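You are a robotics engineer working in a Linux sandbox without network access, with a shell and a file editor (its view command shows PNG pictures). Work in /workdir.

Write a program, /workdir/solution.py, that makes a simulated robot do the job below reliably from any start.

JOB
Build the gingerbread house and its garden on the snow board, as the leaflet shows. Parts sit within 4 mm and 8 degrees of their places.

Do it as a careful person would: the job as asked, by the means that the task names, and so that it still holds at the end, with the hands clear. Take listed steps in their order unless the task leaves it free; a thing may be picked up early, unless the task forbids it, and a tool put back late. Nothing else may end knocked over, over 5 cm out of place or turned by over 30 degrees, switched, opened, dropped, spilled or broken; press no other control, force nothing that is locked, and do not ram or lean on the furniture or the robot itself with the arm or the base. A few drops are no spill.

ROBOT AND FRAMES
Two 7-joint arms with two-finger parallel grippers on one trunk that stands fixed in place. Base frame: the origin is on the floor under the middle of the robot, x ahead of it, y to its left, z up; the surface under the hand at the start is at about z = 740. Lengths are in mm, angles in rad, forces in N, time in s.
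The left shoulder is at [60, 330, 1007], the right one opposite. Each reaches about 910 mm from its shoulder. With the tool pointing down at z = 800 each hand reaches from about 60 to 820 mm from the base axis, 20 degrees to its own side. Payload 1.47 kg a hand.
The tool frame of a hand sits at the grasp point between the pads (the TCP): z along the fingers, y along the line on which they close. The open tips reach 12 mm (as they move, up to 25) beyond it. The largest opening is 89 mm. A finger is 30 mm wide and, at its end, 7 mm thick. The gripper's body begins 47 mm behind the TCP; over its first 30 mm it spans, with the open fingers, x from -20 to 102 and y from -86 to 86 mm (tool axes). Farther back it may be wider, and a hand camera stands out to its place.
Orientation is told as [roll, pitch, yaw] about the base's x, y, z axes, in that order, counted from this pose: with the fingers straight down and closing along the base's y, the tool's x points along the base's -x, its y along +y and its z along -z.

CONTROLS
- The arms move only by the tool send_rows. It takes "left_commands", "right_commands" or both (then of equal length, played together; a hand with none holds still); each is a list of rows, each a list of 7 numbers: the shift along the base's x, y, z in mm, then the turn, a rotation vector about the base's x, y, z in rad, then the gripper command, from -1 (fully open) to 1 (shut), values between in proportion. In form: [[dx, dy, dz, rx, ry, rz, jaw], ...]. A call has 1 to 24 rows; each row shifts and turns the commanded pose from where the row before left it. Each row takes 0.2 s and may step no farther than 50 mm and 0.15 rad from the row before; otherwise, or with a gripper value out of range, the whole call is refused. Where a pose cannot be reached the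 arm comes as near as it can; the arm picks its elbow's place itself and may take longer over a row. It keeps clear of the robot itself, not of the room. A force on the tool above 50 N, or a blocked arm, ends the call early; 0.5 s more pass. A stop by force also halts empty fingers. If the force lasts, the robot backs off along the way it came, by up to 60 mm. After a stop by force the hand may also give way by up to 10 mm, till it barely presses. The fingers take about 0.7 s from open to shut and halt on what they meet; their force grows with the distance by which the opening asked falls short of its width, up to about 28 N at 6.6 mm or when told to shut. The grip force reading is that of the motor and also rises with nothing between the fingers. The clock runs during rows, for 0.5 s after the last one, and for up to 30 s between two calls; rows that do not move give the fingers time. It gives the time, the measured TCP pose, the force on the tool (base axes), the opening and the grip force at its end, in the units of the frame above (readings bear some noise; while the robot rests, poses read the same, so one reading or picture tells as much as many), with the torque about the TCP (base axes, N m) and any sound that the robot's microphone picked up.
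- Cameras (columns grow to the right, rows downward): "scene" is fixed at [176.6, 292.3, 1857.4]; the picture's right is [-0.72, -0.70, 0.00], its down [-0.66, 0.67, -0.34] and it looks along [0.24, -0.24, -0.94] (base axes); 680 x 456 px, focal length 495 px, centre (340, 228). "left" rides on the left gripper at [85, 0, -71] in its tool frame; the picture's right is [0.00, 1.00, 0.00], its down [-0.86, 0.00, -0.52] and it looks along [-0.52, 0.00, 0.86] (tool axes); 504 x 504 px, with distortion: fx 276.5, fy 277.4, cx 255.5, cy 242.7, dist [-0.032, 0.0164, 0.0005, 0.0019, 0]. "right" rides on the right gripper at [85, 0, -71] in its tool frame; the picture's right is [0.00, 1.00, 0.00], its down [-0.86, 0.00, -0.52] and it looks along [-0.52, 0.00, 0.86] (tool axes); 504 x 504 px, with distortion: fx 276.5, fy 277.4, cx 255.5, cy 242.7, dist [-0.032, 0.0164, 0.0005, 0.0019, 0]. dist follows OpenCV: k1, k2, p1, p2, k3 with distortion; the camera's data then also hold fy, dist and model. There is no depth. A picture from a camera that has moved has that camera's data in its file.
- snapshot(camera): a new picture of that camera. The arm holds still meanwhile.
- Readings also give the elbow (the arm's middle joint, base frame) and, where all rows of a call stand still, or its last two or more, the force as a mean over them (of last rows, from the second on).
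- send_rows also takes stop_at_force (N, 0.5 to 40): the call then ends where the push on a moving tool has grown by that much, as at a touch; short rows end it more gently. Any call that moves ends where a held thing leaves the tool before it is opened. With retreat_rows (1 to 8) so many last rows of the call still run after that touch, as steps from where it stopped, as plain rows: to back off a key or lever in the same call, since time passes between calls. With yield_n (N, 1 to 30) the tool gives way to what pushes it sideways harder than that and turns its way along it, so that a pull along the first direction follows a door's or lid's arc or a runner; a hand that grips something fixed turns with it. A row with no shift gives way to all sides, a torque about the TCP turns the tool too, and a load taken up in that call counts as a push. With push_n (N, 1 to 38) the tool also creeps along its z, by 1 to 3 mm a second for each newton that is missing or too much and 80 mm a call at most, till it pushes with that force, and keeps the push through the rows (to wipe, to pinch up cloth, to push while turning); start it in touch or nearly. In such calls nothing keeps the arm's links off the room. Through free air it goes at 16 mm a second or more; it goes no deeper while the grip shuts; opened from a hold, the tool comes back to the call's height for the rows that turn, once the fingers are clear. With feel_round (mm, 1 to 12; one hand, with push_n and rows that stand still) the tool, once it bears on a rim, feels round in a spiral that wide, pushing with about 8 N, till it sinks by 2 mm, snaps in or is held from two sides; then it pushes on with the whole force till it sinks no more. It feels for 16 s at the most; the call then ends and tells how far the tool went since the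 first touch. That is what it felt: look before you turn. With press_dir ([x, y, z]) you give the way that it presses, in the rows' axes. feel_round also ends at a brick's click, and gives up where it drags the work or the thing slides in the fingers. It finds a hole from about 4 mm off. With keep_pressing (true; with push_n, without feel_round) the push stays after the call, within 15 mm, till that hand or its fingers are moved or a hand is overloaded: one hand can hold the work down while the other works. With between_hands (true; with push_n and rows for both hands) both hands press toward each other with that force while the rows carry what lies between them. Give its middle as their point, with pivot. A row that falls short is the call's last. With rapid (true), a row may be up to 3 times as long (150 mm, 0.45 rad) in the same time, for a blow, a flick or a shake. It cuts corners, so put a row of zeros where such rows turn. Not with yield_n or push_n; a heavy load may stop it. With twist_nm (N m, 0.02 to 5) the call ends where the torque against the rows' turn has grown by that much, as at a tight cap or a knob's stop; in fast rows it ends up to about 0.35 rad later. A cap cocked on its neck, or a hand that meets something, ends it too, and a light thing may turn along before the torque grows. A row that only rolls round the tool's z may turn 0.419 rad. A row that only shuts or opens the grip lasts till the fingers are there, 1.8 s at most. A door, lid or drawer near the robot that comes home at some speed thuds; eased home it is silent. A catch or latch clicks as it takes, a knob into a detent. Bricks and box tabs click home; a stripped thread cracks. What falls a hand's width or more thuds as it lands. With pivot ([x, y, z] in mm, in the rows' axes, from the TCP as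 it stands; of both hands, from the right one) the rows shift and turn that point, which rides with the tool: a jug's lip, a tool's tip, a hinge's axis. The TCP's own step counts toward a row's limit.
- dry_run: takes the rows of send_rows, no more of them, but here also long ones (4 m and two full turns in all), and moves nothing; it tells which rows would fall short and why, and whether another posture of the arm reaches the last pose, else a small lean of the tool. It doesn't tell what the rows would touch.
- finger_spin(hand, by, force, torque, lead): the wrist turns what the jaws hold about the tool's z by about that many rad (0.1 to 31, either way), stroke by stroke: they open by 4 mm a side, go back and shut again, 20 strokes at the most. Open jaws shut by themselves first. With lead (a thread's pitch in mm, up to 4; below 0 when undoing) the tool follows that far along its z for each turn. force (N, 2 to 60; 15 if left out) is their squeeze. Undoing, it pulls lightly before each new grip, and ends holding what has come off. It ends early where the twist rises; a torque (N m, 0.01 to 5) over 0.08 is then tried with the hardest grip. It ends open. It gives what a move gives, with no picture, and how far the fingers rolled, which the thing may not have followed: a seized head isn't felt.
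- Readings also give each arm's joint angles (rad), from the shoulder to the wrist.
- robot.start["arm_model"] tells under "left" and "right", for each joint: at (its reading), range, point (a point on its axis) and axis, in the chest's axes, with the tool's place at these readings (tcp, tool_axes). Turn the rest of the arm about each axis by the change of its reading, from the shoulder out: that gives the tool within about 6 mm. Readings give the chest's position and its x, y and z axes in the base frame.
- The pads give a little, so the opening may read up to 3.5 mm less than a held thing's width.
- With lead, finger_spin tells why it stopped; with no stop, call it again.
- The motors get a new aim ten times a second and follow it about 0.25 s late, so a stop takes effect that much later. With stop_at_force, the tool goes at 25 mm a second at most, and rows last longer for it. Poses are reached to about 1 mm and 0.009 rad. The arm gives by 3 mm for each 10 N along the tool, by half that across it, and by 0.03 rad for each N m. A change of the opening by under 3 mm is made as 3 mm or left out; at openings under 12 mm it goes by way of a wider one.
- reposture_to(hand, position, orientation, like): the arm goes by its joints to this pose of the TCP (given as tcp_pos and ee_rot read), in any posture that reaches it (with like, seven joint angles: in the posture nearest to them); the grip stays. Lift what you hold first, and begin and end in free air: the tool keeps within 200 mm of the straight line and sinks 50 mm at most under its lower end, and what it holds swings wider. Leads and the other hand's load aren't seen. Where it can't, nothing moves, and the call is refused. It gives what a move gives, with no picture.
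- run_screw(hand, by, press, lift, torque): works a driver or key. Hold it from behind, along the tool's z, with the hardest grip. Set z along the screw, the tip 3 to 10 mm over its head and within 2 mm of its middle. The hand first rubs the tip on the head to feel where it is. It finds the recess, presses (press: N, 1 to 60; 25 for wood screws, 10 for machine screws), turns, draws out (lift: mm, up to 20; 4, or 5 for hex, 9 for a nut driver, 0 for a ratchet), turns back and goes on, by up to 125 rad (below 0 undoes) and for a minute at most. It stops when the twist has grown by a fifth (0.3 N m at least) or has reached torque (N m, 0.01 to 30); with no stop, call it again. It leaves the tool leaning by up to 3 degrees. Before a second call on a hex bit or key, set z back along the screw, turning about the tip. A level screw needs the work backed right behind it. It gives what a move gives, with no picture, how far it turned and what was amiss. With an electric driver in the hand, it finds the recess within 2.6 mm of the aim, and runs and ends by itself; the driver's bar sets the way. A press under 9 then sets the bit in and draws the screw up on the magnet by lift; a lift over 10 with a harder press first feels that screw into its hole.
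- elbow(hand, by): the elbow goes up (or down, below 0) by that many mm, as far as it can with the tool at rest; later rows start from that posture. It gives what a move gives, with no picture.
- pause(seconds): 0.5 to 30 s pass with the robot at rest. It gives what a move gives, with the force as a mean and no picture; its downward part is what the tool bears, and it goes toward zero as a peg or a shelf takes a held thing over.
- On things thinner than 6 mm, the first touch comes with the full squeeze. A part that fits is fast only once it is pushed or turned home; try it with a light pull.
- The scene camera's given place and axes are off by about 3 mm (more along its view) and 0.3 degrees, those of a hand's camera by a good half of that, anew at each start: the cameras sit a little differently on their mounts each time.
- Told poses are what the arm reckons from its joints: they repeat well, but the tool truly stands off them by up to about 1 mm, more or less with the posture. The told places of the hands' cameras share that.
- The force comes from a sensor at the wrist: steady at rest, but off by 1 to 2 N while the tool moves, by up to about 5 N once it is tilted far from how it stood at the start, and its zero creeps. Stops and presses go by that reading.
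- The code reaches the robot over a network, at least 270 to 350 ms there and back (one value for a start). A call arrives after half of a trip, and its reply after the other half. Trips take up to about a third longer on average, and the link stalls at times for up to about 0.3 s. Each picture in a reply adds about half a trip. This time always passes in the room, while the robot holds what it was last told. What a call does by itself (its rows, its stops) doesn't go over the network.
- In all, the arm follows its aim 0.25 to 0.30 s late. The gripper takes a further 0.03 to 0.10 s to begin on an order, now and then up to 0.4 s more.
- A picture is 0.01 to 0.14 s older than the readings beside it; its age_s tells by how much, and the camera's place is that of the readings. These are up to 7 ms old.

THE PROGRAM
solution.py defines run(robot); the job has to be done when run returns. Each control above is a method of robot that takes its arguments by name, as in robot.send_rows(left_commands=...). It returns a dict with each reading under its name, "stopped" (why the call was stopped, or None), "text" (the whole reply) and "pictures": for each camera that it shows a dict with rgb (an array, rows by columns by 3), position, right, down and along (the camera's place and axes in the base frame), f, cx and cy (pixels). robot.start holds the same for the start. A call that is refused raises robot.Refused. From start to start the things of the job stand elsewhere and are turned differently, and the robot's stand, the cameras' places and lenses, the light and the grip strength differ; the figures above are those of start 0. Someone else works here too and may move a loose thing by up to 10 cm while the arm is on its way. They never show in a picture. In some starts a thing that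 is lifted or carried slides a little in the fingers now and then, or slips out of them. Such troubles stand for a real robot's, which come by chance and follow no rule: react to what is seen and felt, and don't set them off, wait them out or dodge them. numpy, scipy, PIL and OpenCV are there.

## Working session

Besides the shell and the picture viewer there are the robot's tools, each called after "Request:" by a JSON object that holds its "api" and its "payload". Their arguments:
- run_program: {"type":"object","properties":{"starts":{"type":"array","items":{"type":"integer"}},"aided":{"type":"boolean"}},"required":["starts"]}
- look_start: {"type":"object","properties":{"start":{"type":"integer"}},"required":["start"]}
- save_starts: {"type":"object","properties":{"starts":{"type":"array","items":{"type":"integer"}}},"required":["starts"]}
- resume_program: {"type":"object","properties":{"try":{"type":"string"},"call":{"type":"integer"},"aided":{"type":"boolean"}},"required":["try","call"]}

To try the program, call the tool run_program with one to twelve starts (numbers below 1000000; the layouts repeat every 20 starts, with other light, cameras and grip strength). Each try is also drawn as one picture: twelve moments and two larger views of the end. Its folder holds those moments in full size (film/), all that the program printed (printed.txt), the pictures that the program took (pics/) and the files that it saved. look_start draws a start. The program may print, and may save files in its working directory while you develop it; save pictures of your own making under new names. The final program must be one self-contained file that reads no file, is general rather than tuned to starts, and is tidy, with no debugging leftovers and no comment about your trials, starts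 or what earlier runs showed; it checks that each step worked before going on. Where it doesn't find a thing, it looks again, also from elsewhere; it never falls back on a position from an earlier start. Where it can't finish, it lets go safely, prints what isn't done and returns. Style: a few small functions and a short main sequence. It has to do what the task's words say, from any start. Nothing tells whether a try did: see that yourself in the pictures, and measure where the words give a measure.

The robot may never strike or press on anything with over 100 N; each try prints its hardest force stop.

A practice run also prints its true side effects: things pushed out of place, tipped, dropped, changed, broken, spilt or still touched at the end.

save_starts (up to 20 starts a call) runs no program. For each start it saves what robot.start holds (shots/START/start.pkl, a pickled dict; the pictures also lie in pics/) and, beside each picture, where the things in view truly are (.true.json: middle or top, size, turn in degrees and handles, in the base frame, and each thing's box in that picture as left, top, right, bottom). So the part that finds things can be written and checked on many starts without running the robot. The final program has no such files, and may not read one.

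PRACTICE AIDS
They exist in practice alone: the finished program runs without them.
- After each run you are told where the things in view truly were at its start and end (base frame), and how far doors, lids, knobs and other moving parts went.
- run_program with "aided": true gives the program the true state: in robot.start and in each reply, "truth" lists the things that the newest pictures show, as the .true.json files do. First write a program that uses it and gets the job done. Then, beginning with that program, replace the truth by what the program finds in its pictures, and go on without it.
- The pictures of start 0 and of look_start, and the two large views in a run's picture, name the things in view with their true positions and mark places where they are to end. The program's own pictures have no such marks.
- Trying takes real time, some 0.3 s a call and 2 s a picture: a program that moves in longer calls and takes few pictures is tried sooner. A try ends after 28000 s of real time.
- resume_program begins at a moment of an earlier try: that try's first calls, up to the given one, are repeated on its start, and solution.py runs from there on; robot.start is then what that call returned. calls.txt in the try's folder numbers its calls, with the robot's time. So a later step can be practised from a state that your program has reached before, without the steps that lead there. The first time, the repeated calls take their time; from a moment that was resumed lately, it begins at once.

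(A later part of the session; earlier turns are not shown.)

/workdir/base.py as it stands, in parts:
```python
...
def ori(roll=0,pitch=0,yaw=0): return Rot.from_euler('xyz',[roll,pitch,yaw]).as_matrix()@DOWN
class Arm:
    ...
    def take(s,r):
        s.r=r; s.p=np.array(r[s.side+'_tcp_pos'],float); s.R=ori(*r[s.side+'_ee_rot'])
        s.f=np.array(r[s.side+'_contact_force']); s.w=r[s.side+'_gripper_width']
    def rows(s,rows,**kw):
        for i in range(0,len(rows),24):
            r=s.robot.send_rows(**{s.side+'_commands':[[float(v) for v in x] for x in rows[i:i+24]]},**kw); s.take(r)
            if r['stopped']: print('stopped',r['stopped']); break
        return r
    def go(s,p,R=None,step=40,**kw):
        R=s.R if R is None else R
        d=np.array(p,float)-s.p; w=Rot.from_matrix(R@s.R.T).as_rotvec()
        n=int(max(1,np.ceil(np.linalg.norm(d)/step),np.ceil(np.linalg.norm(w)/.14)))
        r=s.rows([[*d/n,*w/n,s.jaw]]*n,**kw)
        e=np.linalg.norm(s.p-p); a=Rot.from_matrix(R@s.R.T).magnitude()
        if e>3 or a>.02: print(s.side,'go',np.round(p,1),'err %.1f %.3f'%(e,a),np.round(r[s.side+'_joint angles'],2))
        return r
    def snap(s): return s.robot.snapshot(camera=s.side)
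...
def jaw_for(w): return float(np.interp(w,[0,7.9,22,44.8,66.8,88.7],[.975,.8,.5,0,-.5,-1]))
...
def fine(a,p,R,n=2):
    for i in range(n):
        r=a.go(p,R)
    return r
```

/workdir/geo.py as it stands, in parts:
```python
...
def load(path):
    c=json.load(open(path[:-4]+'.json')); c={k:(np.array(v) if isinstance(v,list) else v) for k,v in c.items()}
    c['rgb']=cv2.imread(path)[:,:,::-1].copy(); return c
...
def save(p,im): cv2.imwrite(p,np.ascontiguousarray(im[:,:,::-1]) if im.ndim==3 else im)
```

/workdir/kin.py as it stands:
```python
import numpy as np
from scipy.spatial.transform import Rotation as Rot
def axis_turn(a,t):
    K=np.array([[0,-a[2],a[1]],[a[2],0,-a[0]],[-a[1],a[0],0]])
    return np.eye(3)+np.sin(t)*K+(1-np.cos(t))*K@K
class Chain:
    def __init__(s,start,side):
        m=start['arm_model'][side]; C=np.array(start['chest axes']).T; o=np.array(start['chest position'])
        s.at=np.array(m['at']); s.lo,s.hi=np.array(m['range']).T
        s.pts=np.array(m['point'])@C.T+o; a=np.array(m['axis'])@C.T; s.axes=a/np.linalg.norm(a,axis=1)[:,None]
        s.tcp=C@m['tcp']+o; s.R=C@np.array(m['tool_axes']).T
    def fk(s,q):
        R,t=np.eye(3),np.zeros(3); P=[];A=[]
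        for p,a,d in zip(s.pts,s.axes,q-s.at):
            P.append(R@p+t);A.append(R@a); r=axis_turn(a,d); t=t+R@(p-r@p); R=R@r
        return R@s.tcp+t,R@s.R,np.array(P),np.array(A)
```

Request:
{"api": "run_program", "payload": {"starts": [0]}}

```text
start 0: the program ran to its end; ended at 122 s after 98 calls; force stops 0; side effects: gh fence0 broken; picture: runs/008_start0/film.png
truly, at the start (base frame, mm): snow board middle [415.0, 99.0, 750.0], turned -92.0 degrees; gable wall middle [566.0, 405.0, 814.0], turned -92.0 degrees; gable wall middle [604.0, 404.0, 814.0], turned -92.0 degrees; chocolate door panel middle [465.0, -135.0, 777.0], turned -90.0 degrees; lower tree piece middle [424.0, -240.0, 774.0], turned -90.0 degrees; lower tree piece middle [464.0, -240.0, 774.0], turned -90.0 degrees; biscuit fence middle [505.0, -135.0, 769.0], turned -90.0 degrees; biscuit fence middle [545.0, -135.0, 769.0], turned -90.0 degrees; side wall middle [490.0, 407.0, 777.0], turned -92.0 degrees; roof panel middle [347.0, 465.0, 751.0], turned -115.0 degrees; upper tree piece middle [504.0, -240.0, 781.0], turned -90.0 degrees; side wall middle [528.0, 406.0, 777.0], turned -92.0 degrees; roof panel middle [317.0, -147.0, 751.0], turned -86.0 degrees; upper tree piece middle [544.0, -240.0, 781.0], turned -90.0 degrees; red lollipop middle [578.0, -43.0, 748.0], turned -138.0 degrees; yellow lollipop middle [260.0, 78.0, 748.0], turned -23.0 degrees
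truly, at the end (base frame, mm): snow board middle [415.0, 99.0, 750.0], turned -92.0 degrees; gable wall middle [566.0, 405.0, 814.0], turned -92.0 degrees; gable wall middle [604.0, 404.0, 814.0], turned -92.0 degrees; chocolate door panel middle [463.0, -135.0, 777.0], turned -91.0 degrees; lower tree piece middle [421.0, -240.0, 774.0], turned -90.0 degrees; lower tree piece middle [462.0, -240.0, 774.0], turned -91.0 degrees; biscuit fence middle [-17300.0, 2543.0, -59978.0], turned -90.0 degrees; biscuit fence middle [543.0, -136.0, 769.0], turned -91.0 degrees; side wall middle [490.0, 407.0, 777.0], turned -92.0 degrees; roof panel middle [347.0, 465.0, 751.0], turned -115.0 degrees; upper tree piece middle [502.0, -241.0, 781.0], turned -91.0 degrees; side wall middle [528.0, 406.0, 777.0], turned -92.0 degrees; roof panel middle [317.0, -147.0, 751.0], turned -86.0 degrees; upper tree piece middle [542.0, -241.0, 781.0], turned -91.0 degrees; red lollipop middle [578.0, -43.0, 748.0], turned -138.0 degrees; yellow lollipop middle [260.0, 78.0, 748.0], turned -23.0 degrees
02] []
lower -3 1 p [ 420.2 -239.9  812.6] w 5.2 gf 26.8 F [-0.7  0.  -0.2] T [0.0, -0.1, 0.02] []
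```

```bash
cd /workdir; grep -v "^ $" runs/008_start0/printed.txt | cut -c1-200
```

```text
fenceA 0 0.798 p [ 544.3 -134.8  800. ] w 9.5 gf 0.1 F [0.  0.1 0.3] T [-0.03, 0.0, 0.01] []
fenceB 0 0.875 p [ 504.9 -134.6  801.5] w 7.2 gf 4.3 F [-0.4 -0.1  0. ] T [0.01, -0.06, 0.0] []
fenceB 1 0.875 p [ 506.4 -135.4  801.2] w 7.6 gf 15.6 F [-0.2  0.4  0. ] T [-0.06, -0.03, 0.01] []
fenceB -1 0.875 p [ 503.7 -134.7  801.2] w 5.9 gf 0.0 F [ 0.  -0.2 -0.3] T [0.04, 0.0, 0.01] []
fenceB 2 0.875 p [ 506.8 -134.6  801.2] w 5.9 gf 0.1 F [-0.2  0.4 -0.5] T [-0.07, -0.03, 0.0] []
fenceB -2 0.875 p [ 503.7 -134.5  801.1] w 6.5 gf 0.0 F [ 0.   0.3 -0.1] T [-0.06, 0.0, 0.0] []
fenceB 3 0.875 p [ 507.9 -134.4  800.9] w 4.3 gf 0.1 F [-0.3  0.2  0. ] T [-0.03, -0.04, 0.0] []
fenceB -3 0.875 p [ 502.3 -135.3  801. ] w 5.2 gf 0.0 F [-0.6  0.  -0.2] T [0.01, -0.09, 0.01] []
door 0 1 p [ 465.3 -135.2  817. ] w 6.8 gf 27.8 F [-0.2  0.2  0. ] T [-0.02, -0.05, 0.0] []
door 1 1 p [ 466.  -134.2  816.1] w 6.8 gf 27.6 F [-0.3  0.4  0.6] T [-0.05, 0.0, 0.01] []
door -1 1 p [ 463.8 -134.5  816.9] w 6.8 gf 27.8 F [ 0.4  0.3 -0.1] T [-0.04, 0.05, 0.02] []
door 2 1 p [ 466.6 -135.9  816.9] w 6.8 gf 28.1 F [-0.9  0.5  0.1] T [-0.05, -0.06, 0.0] []
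door -2 1 p [ 463.4 -135.2  816.9] w 7.2 gf 28.1 F [ 0.4  0.  -0.2] T [0.03, -0.09, 0.01] []
door 3 1 p [ 467.6 -134.9  816.9] w 6.8 gf 27.9 F [-1.1  0.  -0.1] T [-0.02, 0.0, 0.0] []
door -3 1 p [ 462.  -134.9  817.3] w 6.8 gf 28.0 F [ 0.5 -0.1 -0.3] T [-0.01, 0.01, 0.01] []
lower 0 1 p [ 423.4 -239.7  811.9] w 5.2 gf 26.7 F [0.  0.3 0.2] T [-0.04, -0.02, 0.02] []
lower 1 1 p [ 425.3 -240.   811.6] w 5.2 gf 27.1 F [ 0.5  0.3 -0.5] T [-0.04, 0.06, 0.02] []
lower -1 1 p [ 423.4 -240.2  812.8] w 5.2 gf 27.2 F [ 0.1  0.1 -0.1] T [-0.01, 0.0, 0.01] []
lower 2 1 p [ 425.7 -239.7  812.5] w 5.2 gf 26.7 F [-0.1  0.3 -0.2] T [-0.05, -0.01, 0.01] []
lower -2 1 p [ 422.1 -240.2  812.5] w 5.2 gf 26.9 F [-0.2  0.3  0. ] T [-0.05, -0.04, 0.01] []
lower 3 1 p [ 427.5 -239.2  811.7] w 5.6 gf 26.9 F [-0.3 -0.1  0.2] T [0.03, -0.06, 0.02] []
lower -3 1 p [ 420.2 -239.9  812.6] w 5.2 gf 26.8 F [-0.7  0.  -0.2] T [0.0, -0.1, 0.02] []
```

```bash
cd /workdir; ls runs/008_start0/film; sed -n 5,36p runs/008_start0/calls.txt | tr '\n' ';'
```

```text
00_0s.png
01_11s.png
02_22s.png
03_33s.png
04_45s.png
05_57s.png
06_68s.png
07_80s.png
08_90s.png
09_102s.png
10_114s.png
11_122s.png
5 9.4 s send_rows;6 10.7 s send_rows;7 12.0 s send_rows;8 13.4 s send_rows;9 14.5 s send_rows;10 15.8 s send_rows;11 16.9 s send_rows;12 18.2 s send_rows;13 19.4 s send_rows;14 20.5 s send_rows;15 21.6 s send_rows;16 23.6 s send_rows;17 24.8 s send_rows;18 25.9 s send_rows;19 27.0 s send_rows;20 28.3 s send_rows;21 29.6 s send_rows;22 30.7 s send_rows;23 31.8 s send_rows;24 33.0 s send_rows;25 34.4 s send_rows;26 35.4 s send_rows;27 36.5 s send_rows;28 37.8 s send_rows;29 39.0 s send_rows;30 40.1 s send_rows;31 41.2 s send_rows;32 42.5 s send_rows;33 43.8 s send_rows;34 44.8 s send_rows;35 45.9 s send_rows;36 47.1 s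 send_rows;
```

View /workdir/runs/008_start0/film.png

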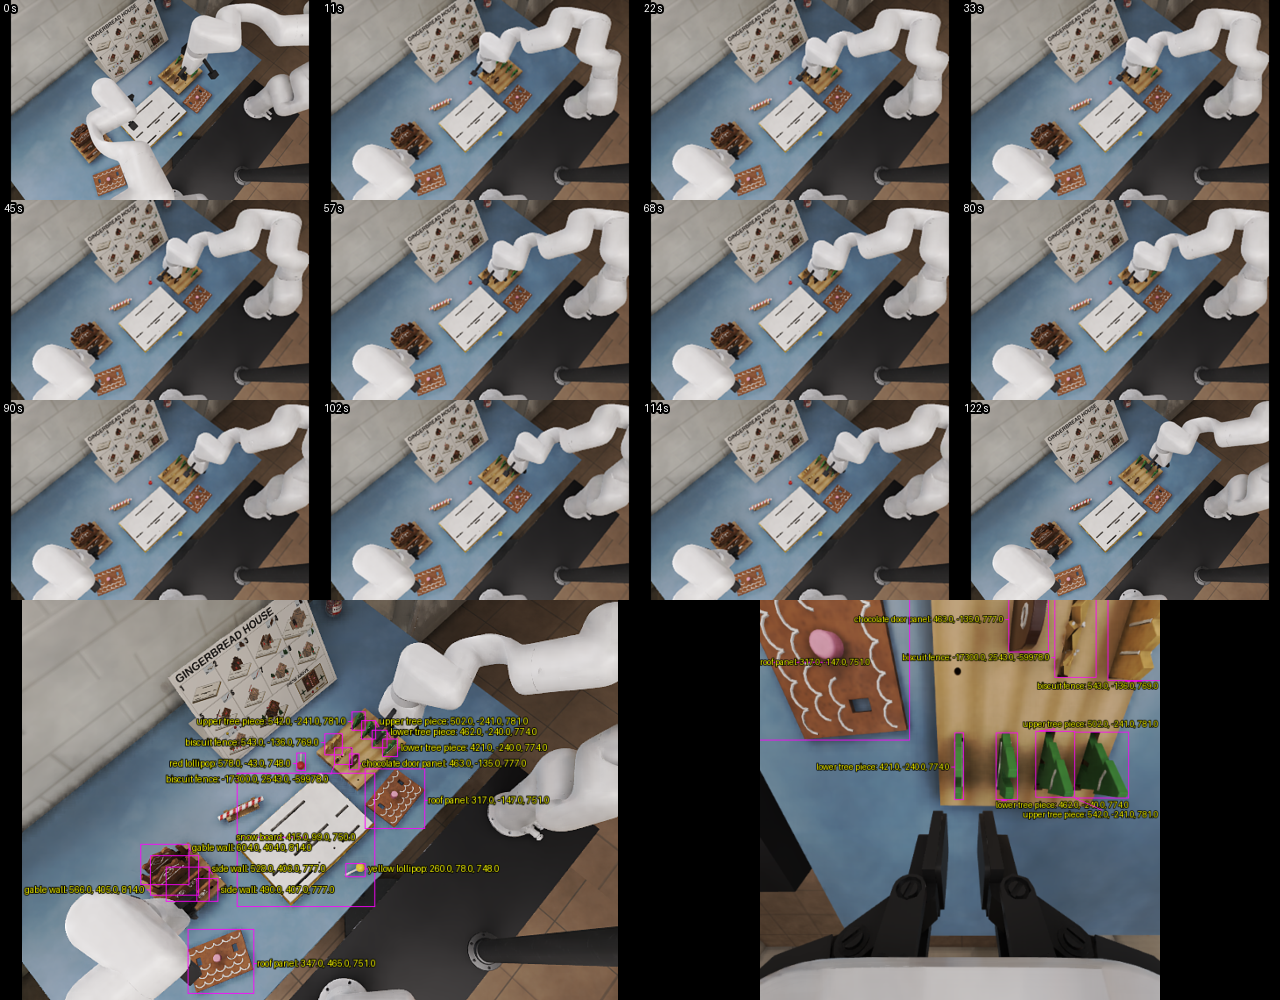

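```bash
cd /workdir; cat base.py > solution.py; cat >> solution.py <<'E'
def run(robot):
    L,R=Arm(robot,'left'),Arm(robot,'right')
    T=lambda a,yaw=0: ori(0,a,yaw)
    YR=-np.pi/2
    def test(name,x,y,z,yaw,wo,seq):
        R.jaw=jaw_for(wo); R.go([x,y,880],T(0,yaw))
        fine(R,[x,y,z],T(0,yaw)); R.snap()
        for w in seq:
            j=jaw_for(w) if w>0 else 1
            R.jaw=j; r=R.rows([[0,0,0,0,0,0,j]])
            f=[t['centre'] for t in r['truth'] if 'fence' in t['name']]
            print(name,w,r['t'],'p',R.p.round(1),'w',R.w,'gf',r['right_gripper_force'],'F',R.f,'T',r['right_wrist_torque'],f,[l for l in r['text'].split('\n') if ':' not in l or 'sound' in l])
            R.jaw=jaw_for(wo); R.rows([[0,0,0,0,0,0,R.jaw]])
            if sum(c[2]<0 for c in f)>=(1 if name=='edge' else 2): R.snap(); break
        R.go([x,y,880],T(0,yaw))
    test('edge',545,-135,793,0,72,[65,64,63,62,61,60,58,55,0])
    test('face',505,-135,801,YR,14,[7.5,7,6.5,6,5.5,5,4.5,4,3,2,0])
    print(' \n'*1200)
E
```

```text
(no output)
```

Request:
{"api": "run_program", "payload": {"starts": [0], "aided": true}}

```text
start 0: the program ran to its end; ended at 56 s after 42 calls; force stops 0; side effects: gh fence0 broken; gh fence1 broken; picture: runs/009_start0/film.png
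truly, at the start (base frame, mm): snow board middle [415.0, 99.0, 750.0], turned -92.0 degrees; gable wall middle [566.0, 405.0, 814.0], turned -92.0 degrees; gable wall middle [604.0, 404.0, 814.0], turned -92.0 degrees; chocolate door panel middle [465.0, -135.0, 777.0], turned -90.0 degrees; lower tree piece middle [424.0, -240.0, 774.0], turned -90.0 degrees; lower tree piece middle [464.0, -240.0, 774.0], turned -90.0 degrees; biscuit fence middle [505.0, -135.0, 769.0], turned -90.0 degrees; biscuit fence middle [545.0, -135.0, 769.0], turned -90.0 degrees; side wall middle [490.0, 407.0, 777.0], turned -92.0 degrees; roof panel middle [347.0, 465.0, 751.0], turned -115.0 degrees; upper tree piece middle [504.0, -240.0, 781.0], turned -90.0 degrees; side wall middle [528.0, 406.0, 777.0], turned -92.0 degrees; roof panel middle [317.0, -147.0, 751.0], turned -86.0 degrees; upper tree piece middle [544.0, -240.0, 781.0], turned -90.0 degrees; red lollipop middle [578.0, -43.0, 748.0], turned -138.0 degrees; yellow lollipop middle [260.0, 78.0, 748.0], turned -23.0 degrees
truly, at the end (base frame, mm): snow board middle [415.0, 99.0, 750.0], turned -92.0 degrees; gable wall middle [566.0, 405.0, 814.0], turned -92.0 degrees; gable wall middle [604.0, 404.0, 814.0], turned -92.0 degrees; chocolate door panel middle [465.0, -135.0, 777.0], turned -90.0 degrees; lower tree piece middle [424.0, -240.0, 774.0], turned -90.0 degrees; lower tree piece middle [464.0, -240.0, 774.0], turned -90.0 degrees; biscuit fence middle [-17301.0, 2543.0, -59978.0], turned -90.0 degrees; biscuit fence middle [-17303.0, 8543.0, -59978.0], turned -90.0 degrees; side wall middle [490.0, 407.0, 777.0], turned -92.0 degrees; roof panel middle [347.0, 465.0, 751.0], turned -115.0 degrees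; upper tree piece middle [504.0, -240.0, 781.0], turned -90.0 degrees; side wall middle [528.0, 406.0, 777.0], turned -92.0 degrees; roof panel middle [317.0, -147.0, 751.0], turned -86.0 degrees; upper tree piece middle [544.0, -240.0, 781.0], turned -90.0 degrees; red lollipop middle [578.0, -43.0, 748.0], turned -138.0 degrees; yellow lollipop middle [260.0, 78.0, 748.0], turned -23.0 degrees
  0.1  0.2] T [-0.01, -0.05, 0.01] [[-17301.0, 2543.0, -59978.0], [-17303.0, 8543.0, -59978.0]] []
```

```bash
cd /workdir; grep -v "^ $" runs/009_start0/printed.txt | cut -c1-250
```

```text
edge 65 8.0 p [ 545.5 -135.5  791.9] w 64.8 gf 0.1 F [ 0.  -0.2  0.2] T [0.03, -0.01, 0.01] [[505.0, -135.0, 769.0], [545.0, -135.0, 769.0]] []
edge 64 10.6 p [ 545.5 -135.5  791.9] w 64.1 gf 0.0 F [-0.1  0.   0.3] T [0.01, -0.02, 0.01] [[505.0, -135.0, 769.0], [545.0, -135.0, 769.0]] []
edge 63 13.1 p [ 545.5 -135.5  791.9] w 64.1 gf 2.5 F [0.1 0.  0.2] T [0.0, 0.02, 0.01] [[505.0, -135.0, 769.0], [545.0, -135.0, 769.0]] []
edge 62 15.7 p [ 545.5 -135.5  791.9] w 64.1 gf 4.7 F [0.1 0.1 0.2] T [-0.01, 0.01, 0.01] [[505.0, -135.0, 769.0], [545.0, -135.0, 769.0]] []
edge 61 18.3 p [ 545.5 -135.5  791.9] w 64.1 gf 10.3 F [-0.2 -0.1  0.3] T [0.01, -0.02, 0.01] [[505.0, -135.0, 769.0], [545.0, -135.0, 769.0]] []
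edge 60 20.8 p [ 545.5 -135.4  792. ] w 64.1 gf 14.1 F [-0.1 -0.1  0.4] T [0.02, -0.01, 0.01] [[505.0, -135.0, 769.0], [545.0, -135.0, 769.0]] []
edge 58 23.4 p [ 545.5 -135.4  792.1] w 64.1 gf 21.4 F [-0.3  0.1  0.2] T [-0.02, -0.04, 0.01] [[505.0, -135.0, 769.0], [545.0, -135.0, 769.0]] []
edge 55 25.9 p [ 545.5 -135.4  792.1] w 55.3 gf 0.0 F [ 0.  -0.2  0.2] T [0.03, -0.01, 0.01] [[505.0, -135.0, 769.0], [-17303.0, 8543.0, -59978.0]] []
face 7.5 36.7 p [ 504.5 -134.4  800.6] w 8.8 gf 0.1 F [-0.5  0.4  0.1] T [-0.05, -0.08, 0.01] [[505.0, -135.0, 769.0], [-17303.0, 8543.0, -59978.0]] []
face 7 39.0 p [ 504.5 -134.4  800.6] w 7.6 gf 0.1 F [-0.5  0.1  0.2] T [-0.01, -0.08, 0.0] [[505.0, -135.0, 769.0], [-17303.0, 8543.0, -59978.0]] []
face 6.5 41.6 p [ 504.5 -134.4  800.6] w 7.6 gf 0.1 F [-0.4  0.3  0. ] T [-0.05, -0.08, 0.01] [[505.0, -135.0, 769.0], [-17303.0, 8543.0, -59978.0]] []
face 6 44.1 p [ 504.5 -134.4  800.6] w 7.2 gf 0.1 F [-0.4  0.2 -0.1] T [-0.03, -0.06, 0.01] [[505.0, -135.0, 769.0], [-17303.0, 8543.0, -59978.0]] []
face 5.5 46.8 p [ 504.4 -134.4  800.6] w 7.2 gf 2.0 F [-0.5  0.2  0.2] T [-0.03, -0.07, 0.01] [[504.0, -135.0, 769.0], [-17303.0, 8543.0, -59978.0]] []
face 5 49.3 p [ 504.4 -134.4  800.6] w 6.8 gf 2.2 F [-0.3  0.2  0.1] T [-0.02, -0.05, 0.01] [[505.0, -135.0, 769.0], [-17303.0, 8543.0, -59978.0]] []
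face 4.5 52.6 p [ 504.4 -134.4  800.4] w 8.5 gf 18.2 F [-0.3  0.1  0.2] T [-0.01, -0.05, 0.01] [[-17301.0, 2543.0, -59978.0], [-17303.0, 8543.0, -59978.0]] []
```

```bash
cd /workdir
cat base.py > solution.py; cat >> solution.py <<'E'
def run(robot):
    L,R=Arm(robot,'left'),Arm(robot,'right')
    T=lambda a,yaw=0: ori(0,a,yaw)
    Y=np.pi/2
    L.jaw=jaw_for(8)
    b=[t for t in robot.start['truth'] if 'board' in t['name']][0]['centre']
    R.go([400,-400,1050])
    L.go([b[0]+20,b[1],900],T(0,Y)); L.go([b[0]+20,b[1],800],T(0,Y))
    p0=np.array([b[0]+20,b[1],800.]); R0=T(0,Y); cmd=np.zeros(3)
    def show(tag,r):
        print(tag,'t',r['t'],'cmd',cmd.round(1),'dp',(L.p-p0).round(1),'rot',(Rot.from_matrix(L.R@R0.T).as_rotvec()*1000).round(0),'F',L.f,(r['stopped'] or '')[:30])
    def mv(d,still=0,n=1,**kw):
        nonlocal cmd
        cmd=cmd+np.array(d)
        r=L.rows([[*(np.array(d)/n),0,0,0,L.jaw]]*n+[[0,0,0,0,0,0,L.jaw]]*still,**kw); show(f'{d} n{n} s{still} {kw}',r)
    show('start',L.r)
    mv([0,0,0]); mv([0,0,0],5); L.take(robot.pause(seconds=2)); show('pause',L.r)
    for d in (.3,.3,.3,-.3,-.3,1,1,-1,-1,3,-3): mv([d,0,0])
    for d in (.3,.3,-1,-1,3): mv([0,d,0],3)
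    for d in (-1,-1,-3,5): mv([0,0,d])
    mv([0,0,-5],0,5); mv([0,0,5],3,5)
    for n,f in ((20,2),(10,2),(4,2),(20,1)):
        mv([0,0,-20],0,n,stop_at_force=f); L.take(robot.pause(seconds=.5)); show('pause',L.r)
        L.go(p0,R0); cmd=np.zeros(3); show('back',L.r)
    print(' \n'*1200)
E
```

```text
(no output)
```

Request:
{"api": "run_program", "payload": {"starts": [0,5], "aided": true}}

```text
start 0: the program ran to its end; ended at 66 s after 40 calls; force stops 0; side effects: none; picture: runs/010_start0/film.png
truly, at the start (base frame, mm): snow board middle [415.0, 99.0, 750.0], turned -92.0 degrees; gable wall middle [566.0, 405.0, 814.0], turned -92.0 degrees; gable wall middle [604.0, 404.0, 814.0], turned -92.0 degrees; chocolate door panel middle [465.0, -135.0, 777.0], turned -90.0 degrees; lower tree piece middle [424.0, -240.0, 774.0], turned -90.0 degrees; lower tree piece middle [464.0, -240.0, 774.0], turned -90.0 degrees; biscuit fence middle [505.0, -135.0, 769.0], turned -90.0 degrees; biscuit fence middle [545.0, -135.0, 769.0], turned -90.0 degrees; side wall middle [490.0, 407.0, 777.0], turned -92.0 degrees; roof panel middle [347.0, 465.0, 751.0], turned -115.0 degrees; upper tree piece middle [504.0, -240.0, 781.0], turned -90.0 degrees; side wall middle [528.0, 406.0, 777.0], turned -92.0 degrees; roof panel middle [317.0, -147.0, 751.0], turned -86.0 degrees; upper tree piece middle [544.0, -240.0, 781.0], turned -90.0 degrees; red lollipop middle [578.0, -43.0, 748.0], turned -138.0 degrees; yellow lollipop middle [260.0, 78.0, 748.0], turned -23.0 degrees
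truly, at the end (base frame, mm): snow board middle [415.0, 99.0, 750.0], turned -92.0 degrees; gable wall middle [566.0, 405.0, 814.0], turned -92.0 degrees; gable wall middle [604.0, 404.0, 814.0], turned -92.0 degrees; chocolate door panel middle [465.0, -135.0, 777.0], turned -90.0 degrees; lower tree piece middle [424.0, -240.0, 774.0], turned -90.0 degrees; lower tree piece middle [464.0, -240.0, 774.0], turned -90.0 degrees; biscuit fence middle [505.0, -135.0, 769.0], turned -90.0 degrees; biscuit fence middle [545.0, -135.0, 769.0], turned -90.0 degrees; side wall middle [490.0, 407.0, 777.0], turned -92.0 degrees; roof panel middle [347.0, 465.0, 751.0], turned -115.0 degrees; upper tree piece middle [504.0, -240.0, 781.0], turned -90.0 degrees; side wall middle [528.0, 406.0, 777.0], turned -92.0 degrees; roof panel middle [317.0, -147.0, 751.0], turned -86.0 degrees; upper tree piece middle [544.0, -240.0, 781.0], turned -90.0 degrees; red lollipop middle [578.0, -43.0, 748.0], turned -138.0 degrees; yellow lollipop middle [260.0, 78.0, 748.0], turned -23.0 degrees
1 -0.1  0.3] 
back t 65.9 cmd [0. 0. 0.] dp [-0.8  0.3 -0.1] rot [ 1. -4.  0.] F [-0.1  0.3  0.2]

start 5: the program ran to its end; ended at 65 s after 40 calls; force stops 0; side effects: none; picture: runs/010_start5/film.png
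truly, at the start (base frame, mm): snow board middle [483.0, 38.0, 750.0], turned -90.0 degrees; gable wall middle [620.0, 319.0, 814.0], turned -76.0 degrees; gable wall middle [657.0, 328.0, 814.0], turned -76.0 degrees; chocolate door panel middle [523.0, -221.0, 777.0], turned -66.0 degrees; lower tree piece middle [530.0, -333.0, 774.0], turned -66.0 degrees; lower tree piece middle [566.0, -316.0, 774.0], turned -66.0 degrees; biscuit fence middle [559.0, -204.0, 769.0], turned -66.0 degrees; biscuit fence middle [596.0, -187.0, 769.0], turned -66.0 degrees; side wall middle [546.0, 300.0, 777.0], turned -76.0 degrees; roof panel middle [334.0, 447.0, 751.0], turned -80.0 degrees; upper tree piece middle [603.0, -300.0, 781.0], turned -66.0 degrees; side wall middle [583.0, 309.0, 777.0], turned -76.0 degrees; roof panel middle [356.0, -323.0, 751.0], turned -10.0 degrees; upper tree piece middle [639.0, -283.0, 781.0], turned -66.0 degrees; red lollipop middle [337.0, -69.0, 748.0], turned -14.0 degrees; yellow lollipop middle [323.0, 197.0, 748.0], turned -41.0 degrees
truly, at the end (base frame, mm): snow board middle [483.0, 38.0, 750.0], turned -90.0 degrees; gable wall middle [620.0, 319.0, 814.0], turned -76.0 degrees; gable wall middle [657.0, 328.0, 814.0], turned -76.0 degrees; chocolate door panel middle [523.0, -221.0, 777.0], turned -66.0 degrees; lower tree piece middle [530.0, -333.0, 774.0], turned -66.0 degrees; lower tree piece middle [566.0, -316.0, 774.0], turned -66.0 degrees; biscuit fence middle [559.0, -204.0, 769.0], turned -66.0 degrees; biscuit fence middle [596.0, -187.0, 769.0], turned -66.0 degrees; side wall middle [546.0, 300.0, 777.0], turned -76.0 degrees; roof panel middle [334.0, 447.0, 751.0], turned -80.0 degrees; upper tree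 piece middle [603.0, -300.0, 781.0], turned -66.0 degrees; side wall middle [583.0, 309.0, 777.0], turned -76.0 degrees; roof panel middle [356.0, -323.0, 751.0], turned -10.0 degrees; upper tree piece middle [639.0, -283.0, 781.0], turned -66.0 degrees; red lollipop middle [337.0, -69.0, 748.0], turned -14.0 degrees; yellow lollipop middle [323.0, 197.0, 748.0], turned -41.0 degrees
2  0.   0.2] 
back t 65.2 cmd [0. 0. 0.] dp [-0.1  0.5 -0.5] rot [-6.  0. -4.] F [-0.4 -0.2 -0.7]
```

```bash
cd /workdir; grep -v "^ $" runs/010_start0/printed.txt | grep -v ^stopped| cut -c1-250; ls -la --time-style=full-iso runs/01[01]*/calls.txt;  grep -v "^ $" runs/011_start5/printed.txt | grep -v ^stopped| cut -c1-250 | head -15
```

```text
start t 7.1 cmd [0. 0. 0.] dp [0.3 0.6 0.2] rot [-3. -2.  0.] F [-0.1  0.2  0.1] 
[0, 0, 0] n1 s0 {} t 8.2 cmd [0. 0. 0.] dp [0.1 0.7 0.5] rot [-3. -3.  0.] F [-0.2  0.  -0.1] 
[0, 0, 0] n1 s5 {} t 10.3 cmd [0. 0. 0.] dp [0.1 0.7 0.5] rot [-3. -2.  0.] F [-0.1  0.   0. ] 
pause t 13.2 cmd [0. 0. 0.] dp [0.1 0.7 0.5] rot [-3. -2.  0.] F [ 0.   0.  -0.1] 
[0.3, 0, 0] n1 s0 {} t 14.2 cmd [0.3 0.  0. ] dp [ 0.7 -0.2  0.4] rot [-3. -2.  0.] F [ 0.   0.1 -0.2] 
[0.3, 0, 0] n1 s0 {} t 15.3 cmd [0.6 0.  0. ] dp [ 0.7 -0.2  0.5] rot [-3. -2.  0.] F [ 0.   0.1 -0.1] 
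[0.3, 0, 0] n1 s0 {} t 16.4 cmd [0.9 0.  0. ] dp [ 0.7 -0.2  0.5] rot [-3. -2.  0.] F [-0.2  0.2 -0.1] 
[-0.3, 0, 0] n1 s0 {} t 17.4 cmd [0.6 0.  0. ] dp [ 0.7 -0.2  0.5] rot [-3. -2.  0.] F [-0.2  0.1 -0.1] 
[-0.3, 0, 0] n1 s0 {} t 18.6 cmd [0.3 0.  0. ] dp [ 0.7 -0.2  0.5] rot [-3. -2.  0.] F [-0.1  0.2 -0.2] 
[1, 0, 0] n1 s0 {} t 19.6 cmd [1.3 0.  0. ] dp [ 2.2 -0.4  0.5] rot [-3. -2.  0.] F [ 0.2  0.  -0.3] 
[1, 0, 0] n1 s0 {} t 20.7 cmd [2.3 0.  0. ] dp [ 2.1 -0.3  0.5] rot [-3. -2.  0.] F [0.  0.1 0. ] 
[-1, 0, 0] n1 s0 {} t 21.8 cmd [1.3 0.  0. ] dp [ 2.1 -0.3  0.5] rot [-3. -2.  0.] F [-0.1  0.  -0.1] 
[-1, 0, 0] n1 s0 {} t 22.9 cmd [0.3 0.  0. ] dp [ 0.7 -0.4  0.7] rot [-3. -3. -2.] F [ 0.  -0.1  0. ] 
[3, 0, 0] n1 s0 {} t 23.9 cmd [3.3 0.  0. ] dp [3.8 0.  0.5] rot [-3. -2.  0.] F [0. 0. 0.] 
[-3, 0, 0] n1 s0 {} t 24.9 cmd [0.3 0.  0. ] dp [ 0.3 -0.3  0.4] rot [-3. -3. -2.] F [ 0.1 -0.1  0. ] 
[0, 0.3, 0] n1 s3 {} t 26.6 cmd [0.3 0.3 0. ] dp [ 0.3 -0.1  0.4] rot [-3. -2.  0.] F [ 0.  -0.1  0.1] 
[0, 0.3, 0] n1 s3 {} t 28.3 cmd [0.3 0.6 0. ] dp [ 0.3 -0.1  0.4] rot [-3. -2.  0.] F [ 0.  -0.1  0. ] 
[0, -1, 0] n1 s3 {} t 30.0 cmd [ 0.3 -0.4  0. ] dp [ 0.3 -0.1  0.4] rot [-3. -2.  0.] F [ 0.1  0.  -0.1] 
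[0, -1, 0] n1 s3 {} t 31.7 cmd [ 0.3 -1.4  0. ] dp [ 0.2 -1.2  0.3] rot [-3. -2.  0.] F [-0.2 -0.1 -0.1] 
[0, 3, 0] n1 s3 {} t 33.4 cmd [0.3 1.6 0. ] dp [0.6 1.4 0.4] rot [-3. -3.  0.] F [-0.2  0.  -0.1] 
[0, 0, -1] n1 s0 {} t 34.4 cmd [ 0.3  1.6 -1. ] dp [ 0.4  1.4 -0.8] rot [-3. -2.  0.] F [ 0.   0.1 -0.1] 
[0, 0, -1] n1 s0 {} t 35.5 cmd [ 0.3  1.6 -2. ] dp [ 0.2  1.7 -1.6] rot [-3. -2.  0.] F [ 0.1  0.  -0.1] 
[0, 0, -3] n1 s0 {} t 36.6 cmd [ 0.3  1.6 -5. ] dp [ 0.2  1.8 -4.9] rot [-3. -2.  0.] F [ 0.  -0.1  0.1] 
[0, 0, 5] n1 s0 {} t 37.7 cmd [0.3 1.6 0. ] dp [0.5 1.7 0.9] rot [-3. -3.  0.] F [-0.1 -0.1 -0.1] 
[0, 0, -5] n5 s0 {} t 39.5 cmd [ 0.3  1.6 -5. ] dp [ 0.4  1.4 -4.7] rot [-3. -2.  0.] F [-0.3  0.1  0.1] 
[0, 0, 5] n5 s3 {} t 42.0 cmd [0.3 1.6 0. ] dp [0.3 1.5 0.3] rot [-3. -3.  0.] F [-0.1  0.1  0.1] 
[0, 0, -20] n20 s0 {'stop_at_force': 2} t 46.8 cmd [  0.3   1.6 -20. ] dp [  0.9   1.5 -15.2] rot [-2. -2.  0.] F [-0.3  0.4  1.7] stopped in row 19 (left hand):
pause t 48.1 cmd [  0.3   1.6 -20. ] dp [  1.1   1.4 -15.2] rot [-3. -2.  0.] F [-0.2  0.2  0.2] 
back t 49.1 cmd [0. 0. 0.] dp [-0.9  0.3  0.5] rot [-3. -3. -2.] F [-0.2  0.3  0. ] 
[0, 0, -20] n10 s0 {'stop_at_force': 2} t 52.4 cmd [  0.   0. -20.] dp [  0.4  -0.1 -15.4] rot [-2. -2.  0.] F [ 0.2 -0.2  0.4] stopped in row 10 (left hand):
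pause t 53.7 cmd [  0.   0. -20.] dp [ -0.7   0.7 -15.2] rot [-3. -2.  0.] F [-0.2  0.4  0.5] 
back t 54.7 cmd [0. 0. 0.] dp [-0.4  0.1 -0.3] rot [3. 3. 0.] F [-0.1  0.   0.1] 
[0, 0, -20] n4 s0 {'stop_at_force': 2} t 56.6 cmd [  0.   0. -20.] dp [  0.5  -0.5 -15.4] rot [2. 3. 0.] F [0.  0.8 2.1] stopped in row 4 (left hand): 
pause t 57.9 cmd [  0.   0. -20.] dp [  0.5  -0.5 -15.3] rot [2. 3. 0.] F [-0.1  0.   0.1] 
back t 59.1 cmd [0. 0. 0.] dp [-0.4  0.3  0.8] rot [ 1. -4.  0.] F [-0.1  0.3  0.3] 
[0, 0, -20] n20 s0 {'stop_at_force': 1} t 63.5 cmd [  0.   0. -20.] dp [  0.1   0.1 -14.9] rot [ 1. -4.  0.] F [-0.1  0.1  0.2] stopped in row 18 (left hand):
pause t 64.8 cmd [  0.   0. -20.] dp [  0.1   0.2 -15. ] rot [ 1. -4.  0.] F [-0.1 -0.1  0.3] 
back t 65.9 cmd [0. 0. 0.] dp [-0.8  0.3 -0.1] rot [ 1. -4.  0.] F [-0.1  0.3  0.2] 

-rw-r--r-- 1 agent agent 767 1970-01-01 00:00:00.000000000 +0000 runs/010_start0/calls.txt
-rw-r--r-- 1 agent agent 767 1970-01-01 00:00:00.000000000 +0000 runs/010_start5/calls.txtgrep: runs/011_start5/printed.txt: No such file or directory
```

```bash
cd /workdir
python3 -c "
from geo import *
ims=[];acc=[]
for s in range(20):
    for h in ('left','right'):
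        im=load(f'shots/{s}/pics/000_{h}.png')['rgb']; acc.append(im)
acc=np.array(acc)
m=(acc.max(-1)<55).mean(0)
a=cv2.resize((m[260:480]*255).astype(np.uint8),None,fx=3,fy=3,interpolation=cv2.INTER_NEAREST)
b=cv2.resize((255*(acc[6][260:480]/255.)**.5).astype(np.uint8),None,fx=3,fy=3,interpolation=cv2.INTER_CUBIC)
save('tmp/a.png',np.vstack([np.dstack([a]*3),b]))
t=[cv2.resize(i[::-1,::-1],(200,200),interpolation=cv2.INTER_AREA) for i in acc]
save('tmp/b.png',np.vstack([np.hstack(t[i:i+8]) for i in range(0,40,8)]))
"

```

```text
(no output)
```

View /workdir/tmp/a.png

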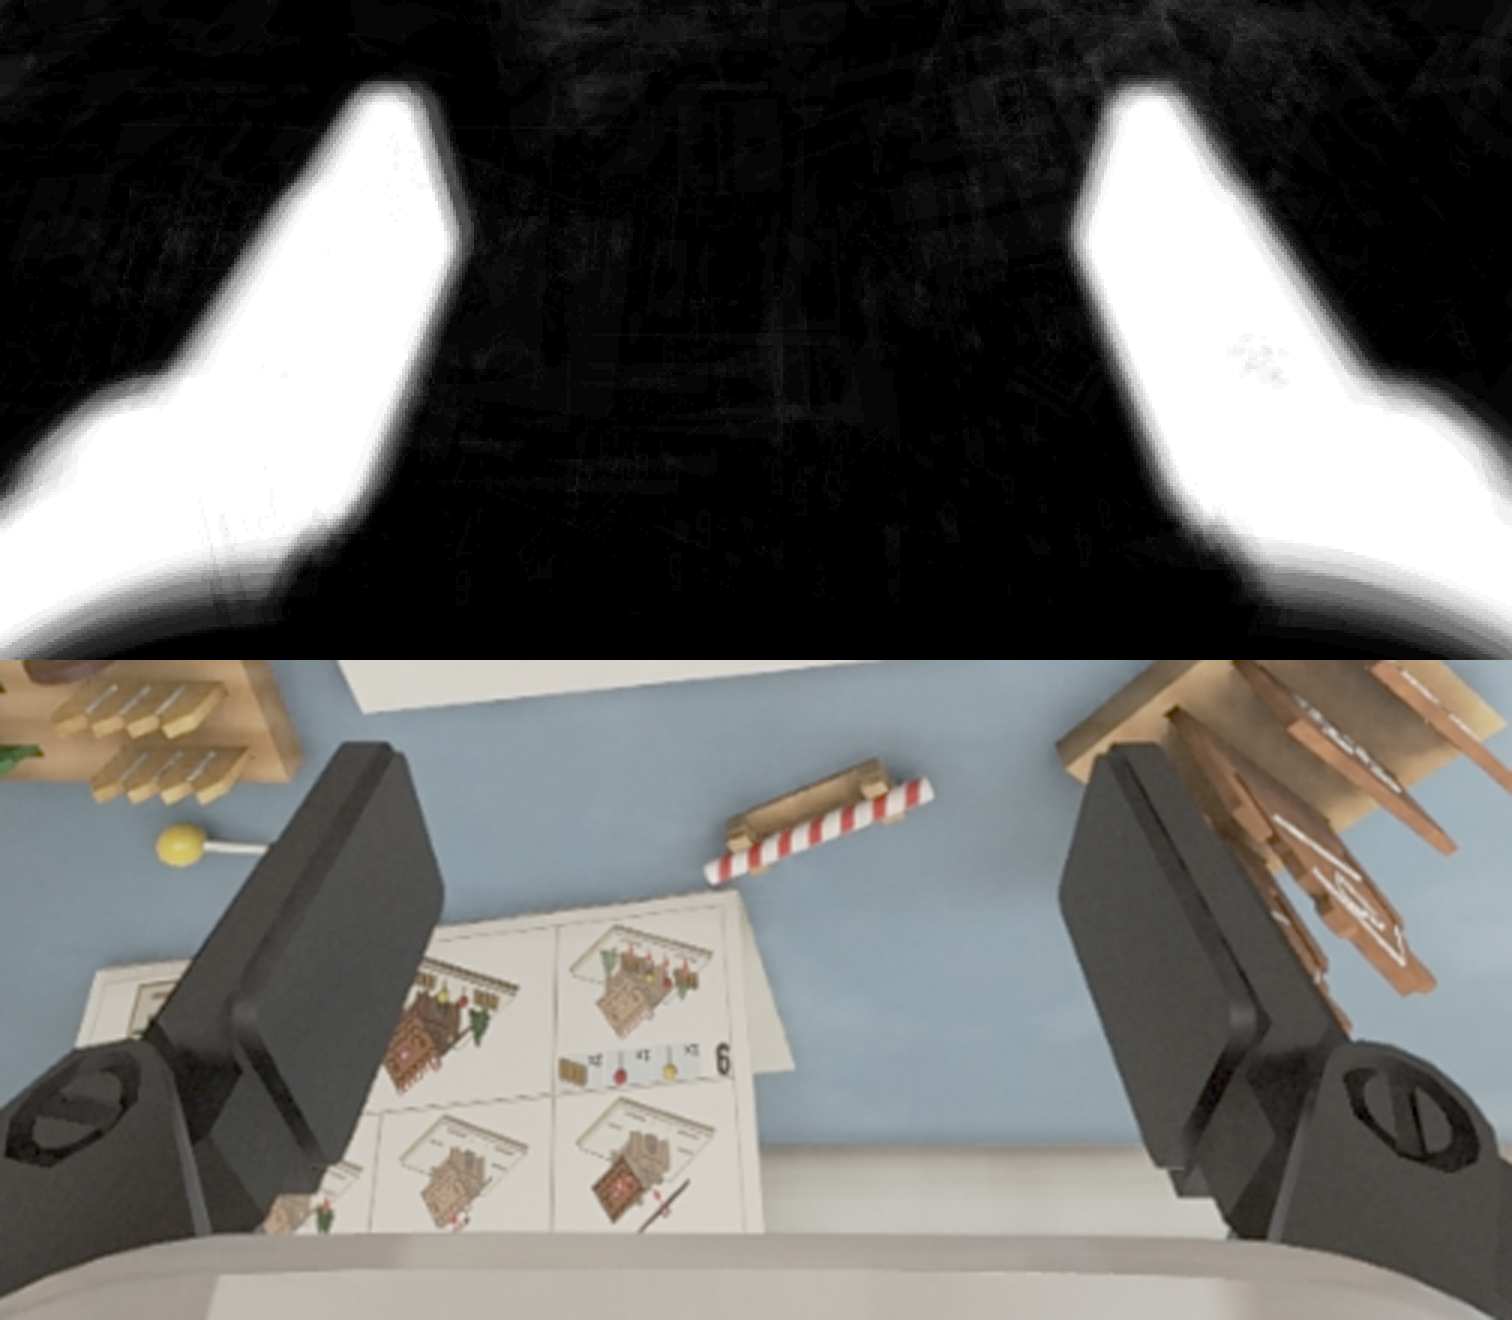

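View /workdir/tmp/b.png

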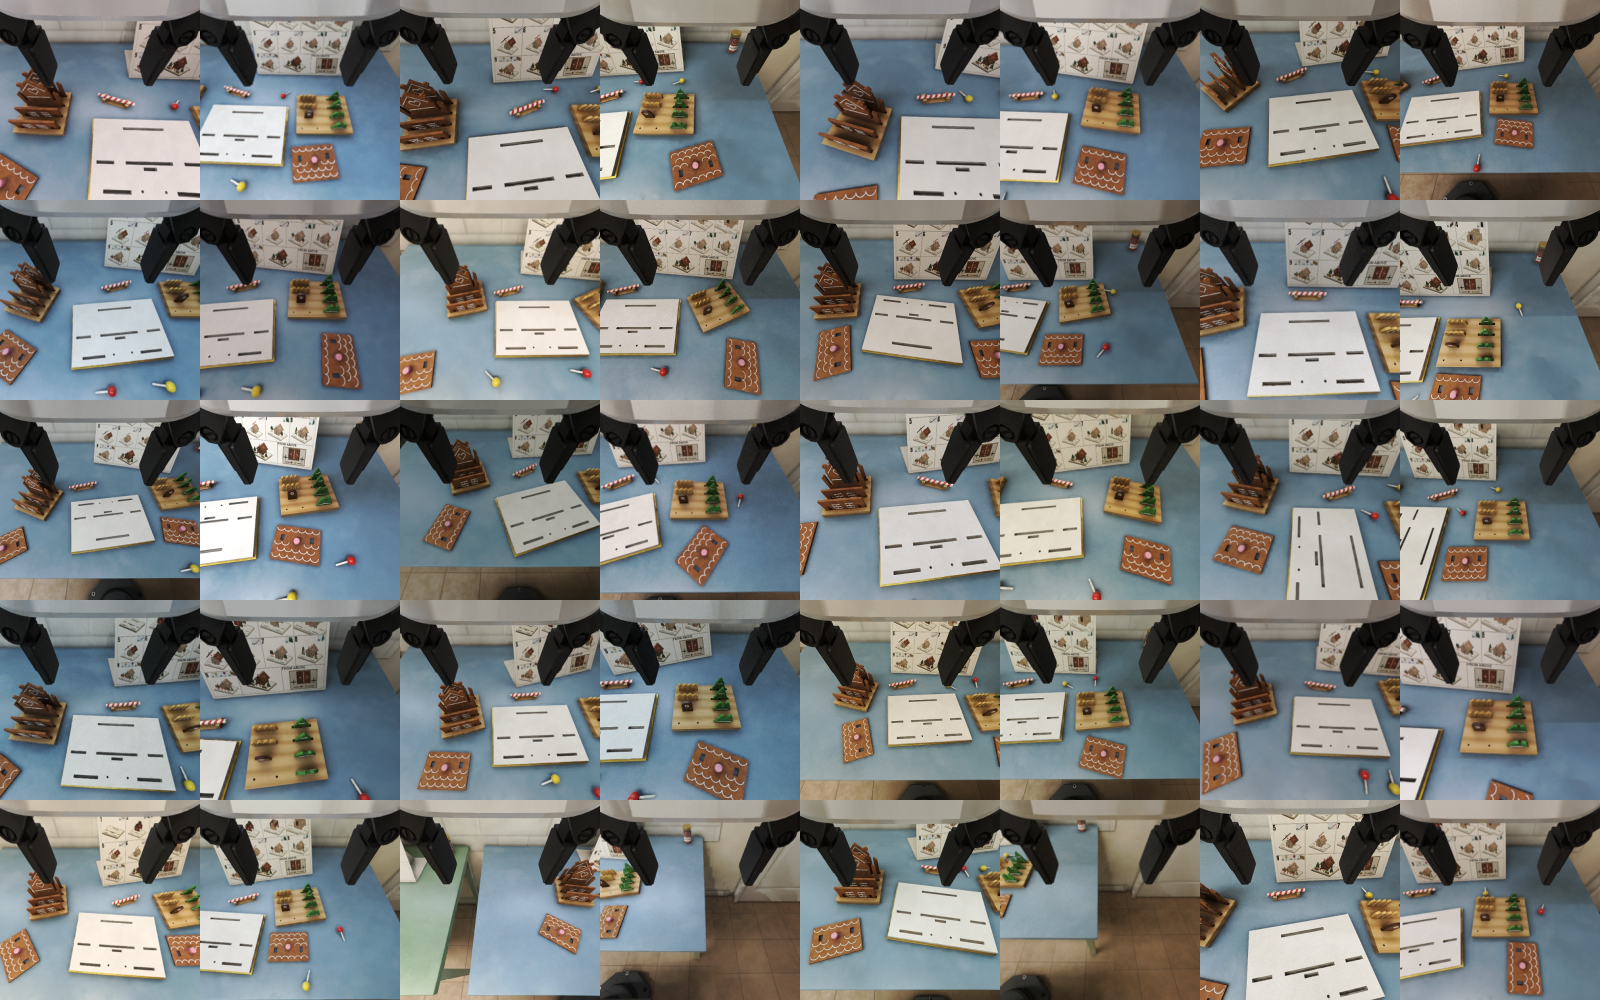

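```bash
cd /workdir; cat > m2.py <<'E'
from geo import *
sizes={}
for s in range(20):
    for t in json.load(open(f'shots/{s}/pics/000_scene.true.json'))['things']: sizes.setdefault(t['name'],set()).add(tuple(t['size']))
print(sizes)
ref=load('runs/003_start0/pics/003_right.png')['rgb'][::-1,::-1]
ref=cv2.resize(ref,None,fx=2,fy=2)
mask=np.zeros(ref.shape[:2],np.uint8); mask[450:800,90:870]=255; mask[260:450,290:690]=255
sift=cv2.SIFT_create()
out=[]
refs=[]
for sc in (1,.5,.35):
    r=cv2.resize(ref,None,fx=sc,fy=sc,interpolation=cv2.INTER_AREA); k,d=sift.detectAndCompute(r,cv2.resize(mask,r.shape[1::-1])); refs.append((np.array([p.pt for p in k])/sc,d))
for s in range(20):
    best=[]
    for h in ('scene','right','left'):
        im=cv2.resize(load(f'shots/{s}/pics/000_{h}.png')['rgb'],None,fx=2,fy=2,interpolation=cv2.INTER_CUBIC)
        k,d=sift.detectAndCompute(im,None); A=[];B=[]
        for P,D in refs:
            for a,b in cv2.BFMatcher().knnMatch(D,d,k=2):
                if a.distance<.8*b.distance: A.append(P[a.queryIdx]);B.append(k[a.trainIdx].pt)
        if len(A)<8: continue
        H,inl=cv2.findHomography(np.float32(B),np.float32(A),cv2.RANSAC,6)
        if H is None: continue
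        w=cv2.warpPerspective(im,H,(1008,1008),flags=cv2.INTER_CUBIC)[620:800,300:860]
        c=np.corrcoef(w.mean(-1).ravel(),ref[620:800,300:860].mean(-1).ravel())[0,1]
        best.append((np.nan_to_num(c),w))
    w=max(best,key=lambda b:b[0])[1] if best else np.zeros((180,560,3),np.uint8)
    w=cv2.resize(w,(373,120)).copy(); cv2.putText(w,str(s),(3,15),0,.6,(255,0,0),2); out.append(w)
save('tmp/a.png',np.vstack([np.hstack(out[i:i+4]) for i in range(0,20,4)]))
E
python3 m2.py
```

```text
{'snow board': {(306.0, 210.0, 20.0)}, 'gable wall': {(120.0, 7.0, 135.0)}, 'chocolate door panel': {(32.0, 7.0, 60.0)}, 'lower tree piece': {(58.0, 7.0, 55.0)}, 'biscuit fence': {(64.0, 7.0, 44.0)}, 'side wall': {(124.0, 7.0, 60.0)}, 'roof panel': {(140.0, 100.0, 23.0)}, 'upper tree piece': {(58.0, 7.0, 68.0)}, 'red lollipop': {(23.0, 23.0, 55.0)}, 'yellow lollipop': {(23.0, 23.0, 55.0)}}
```

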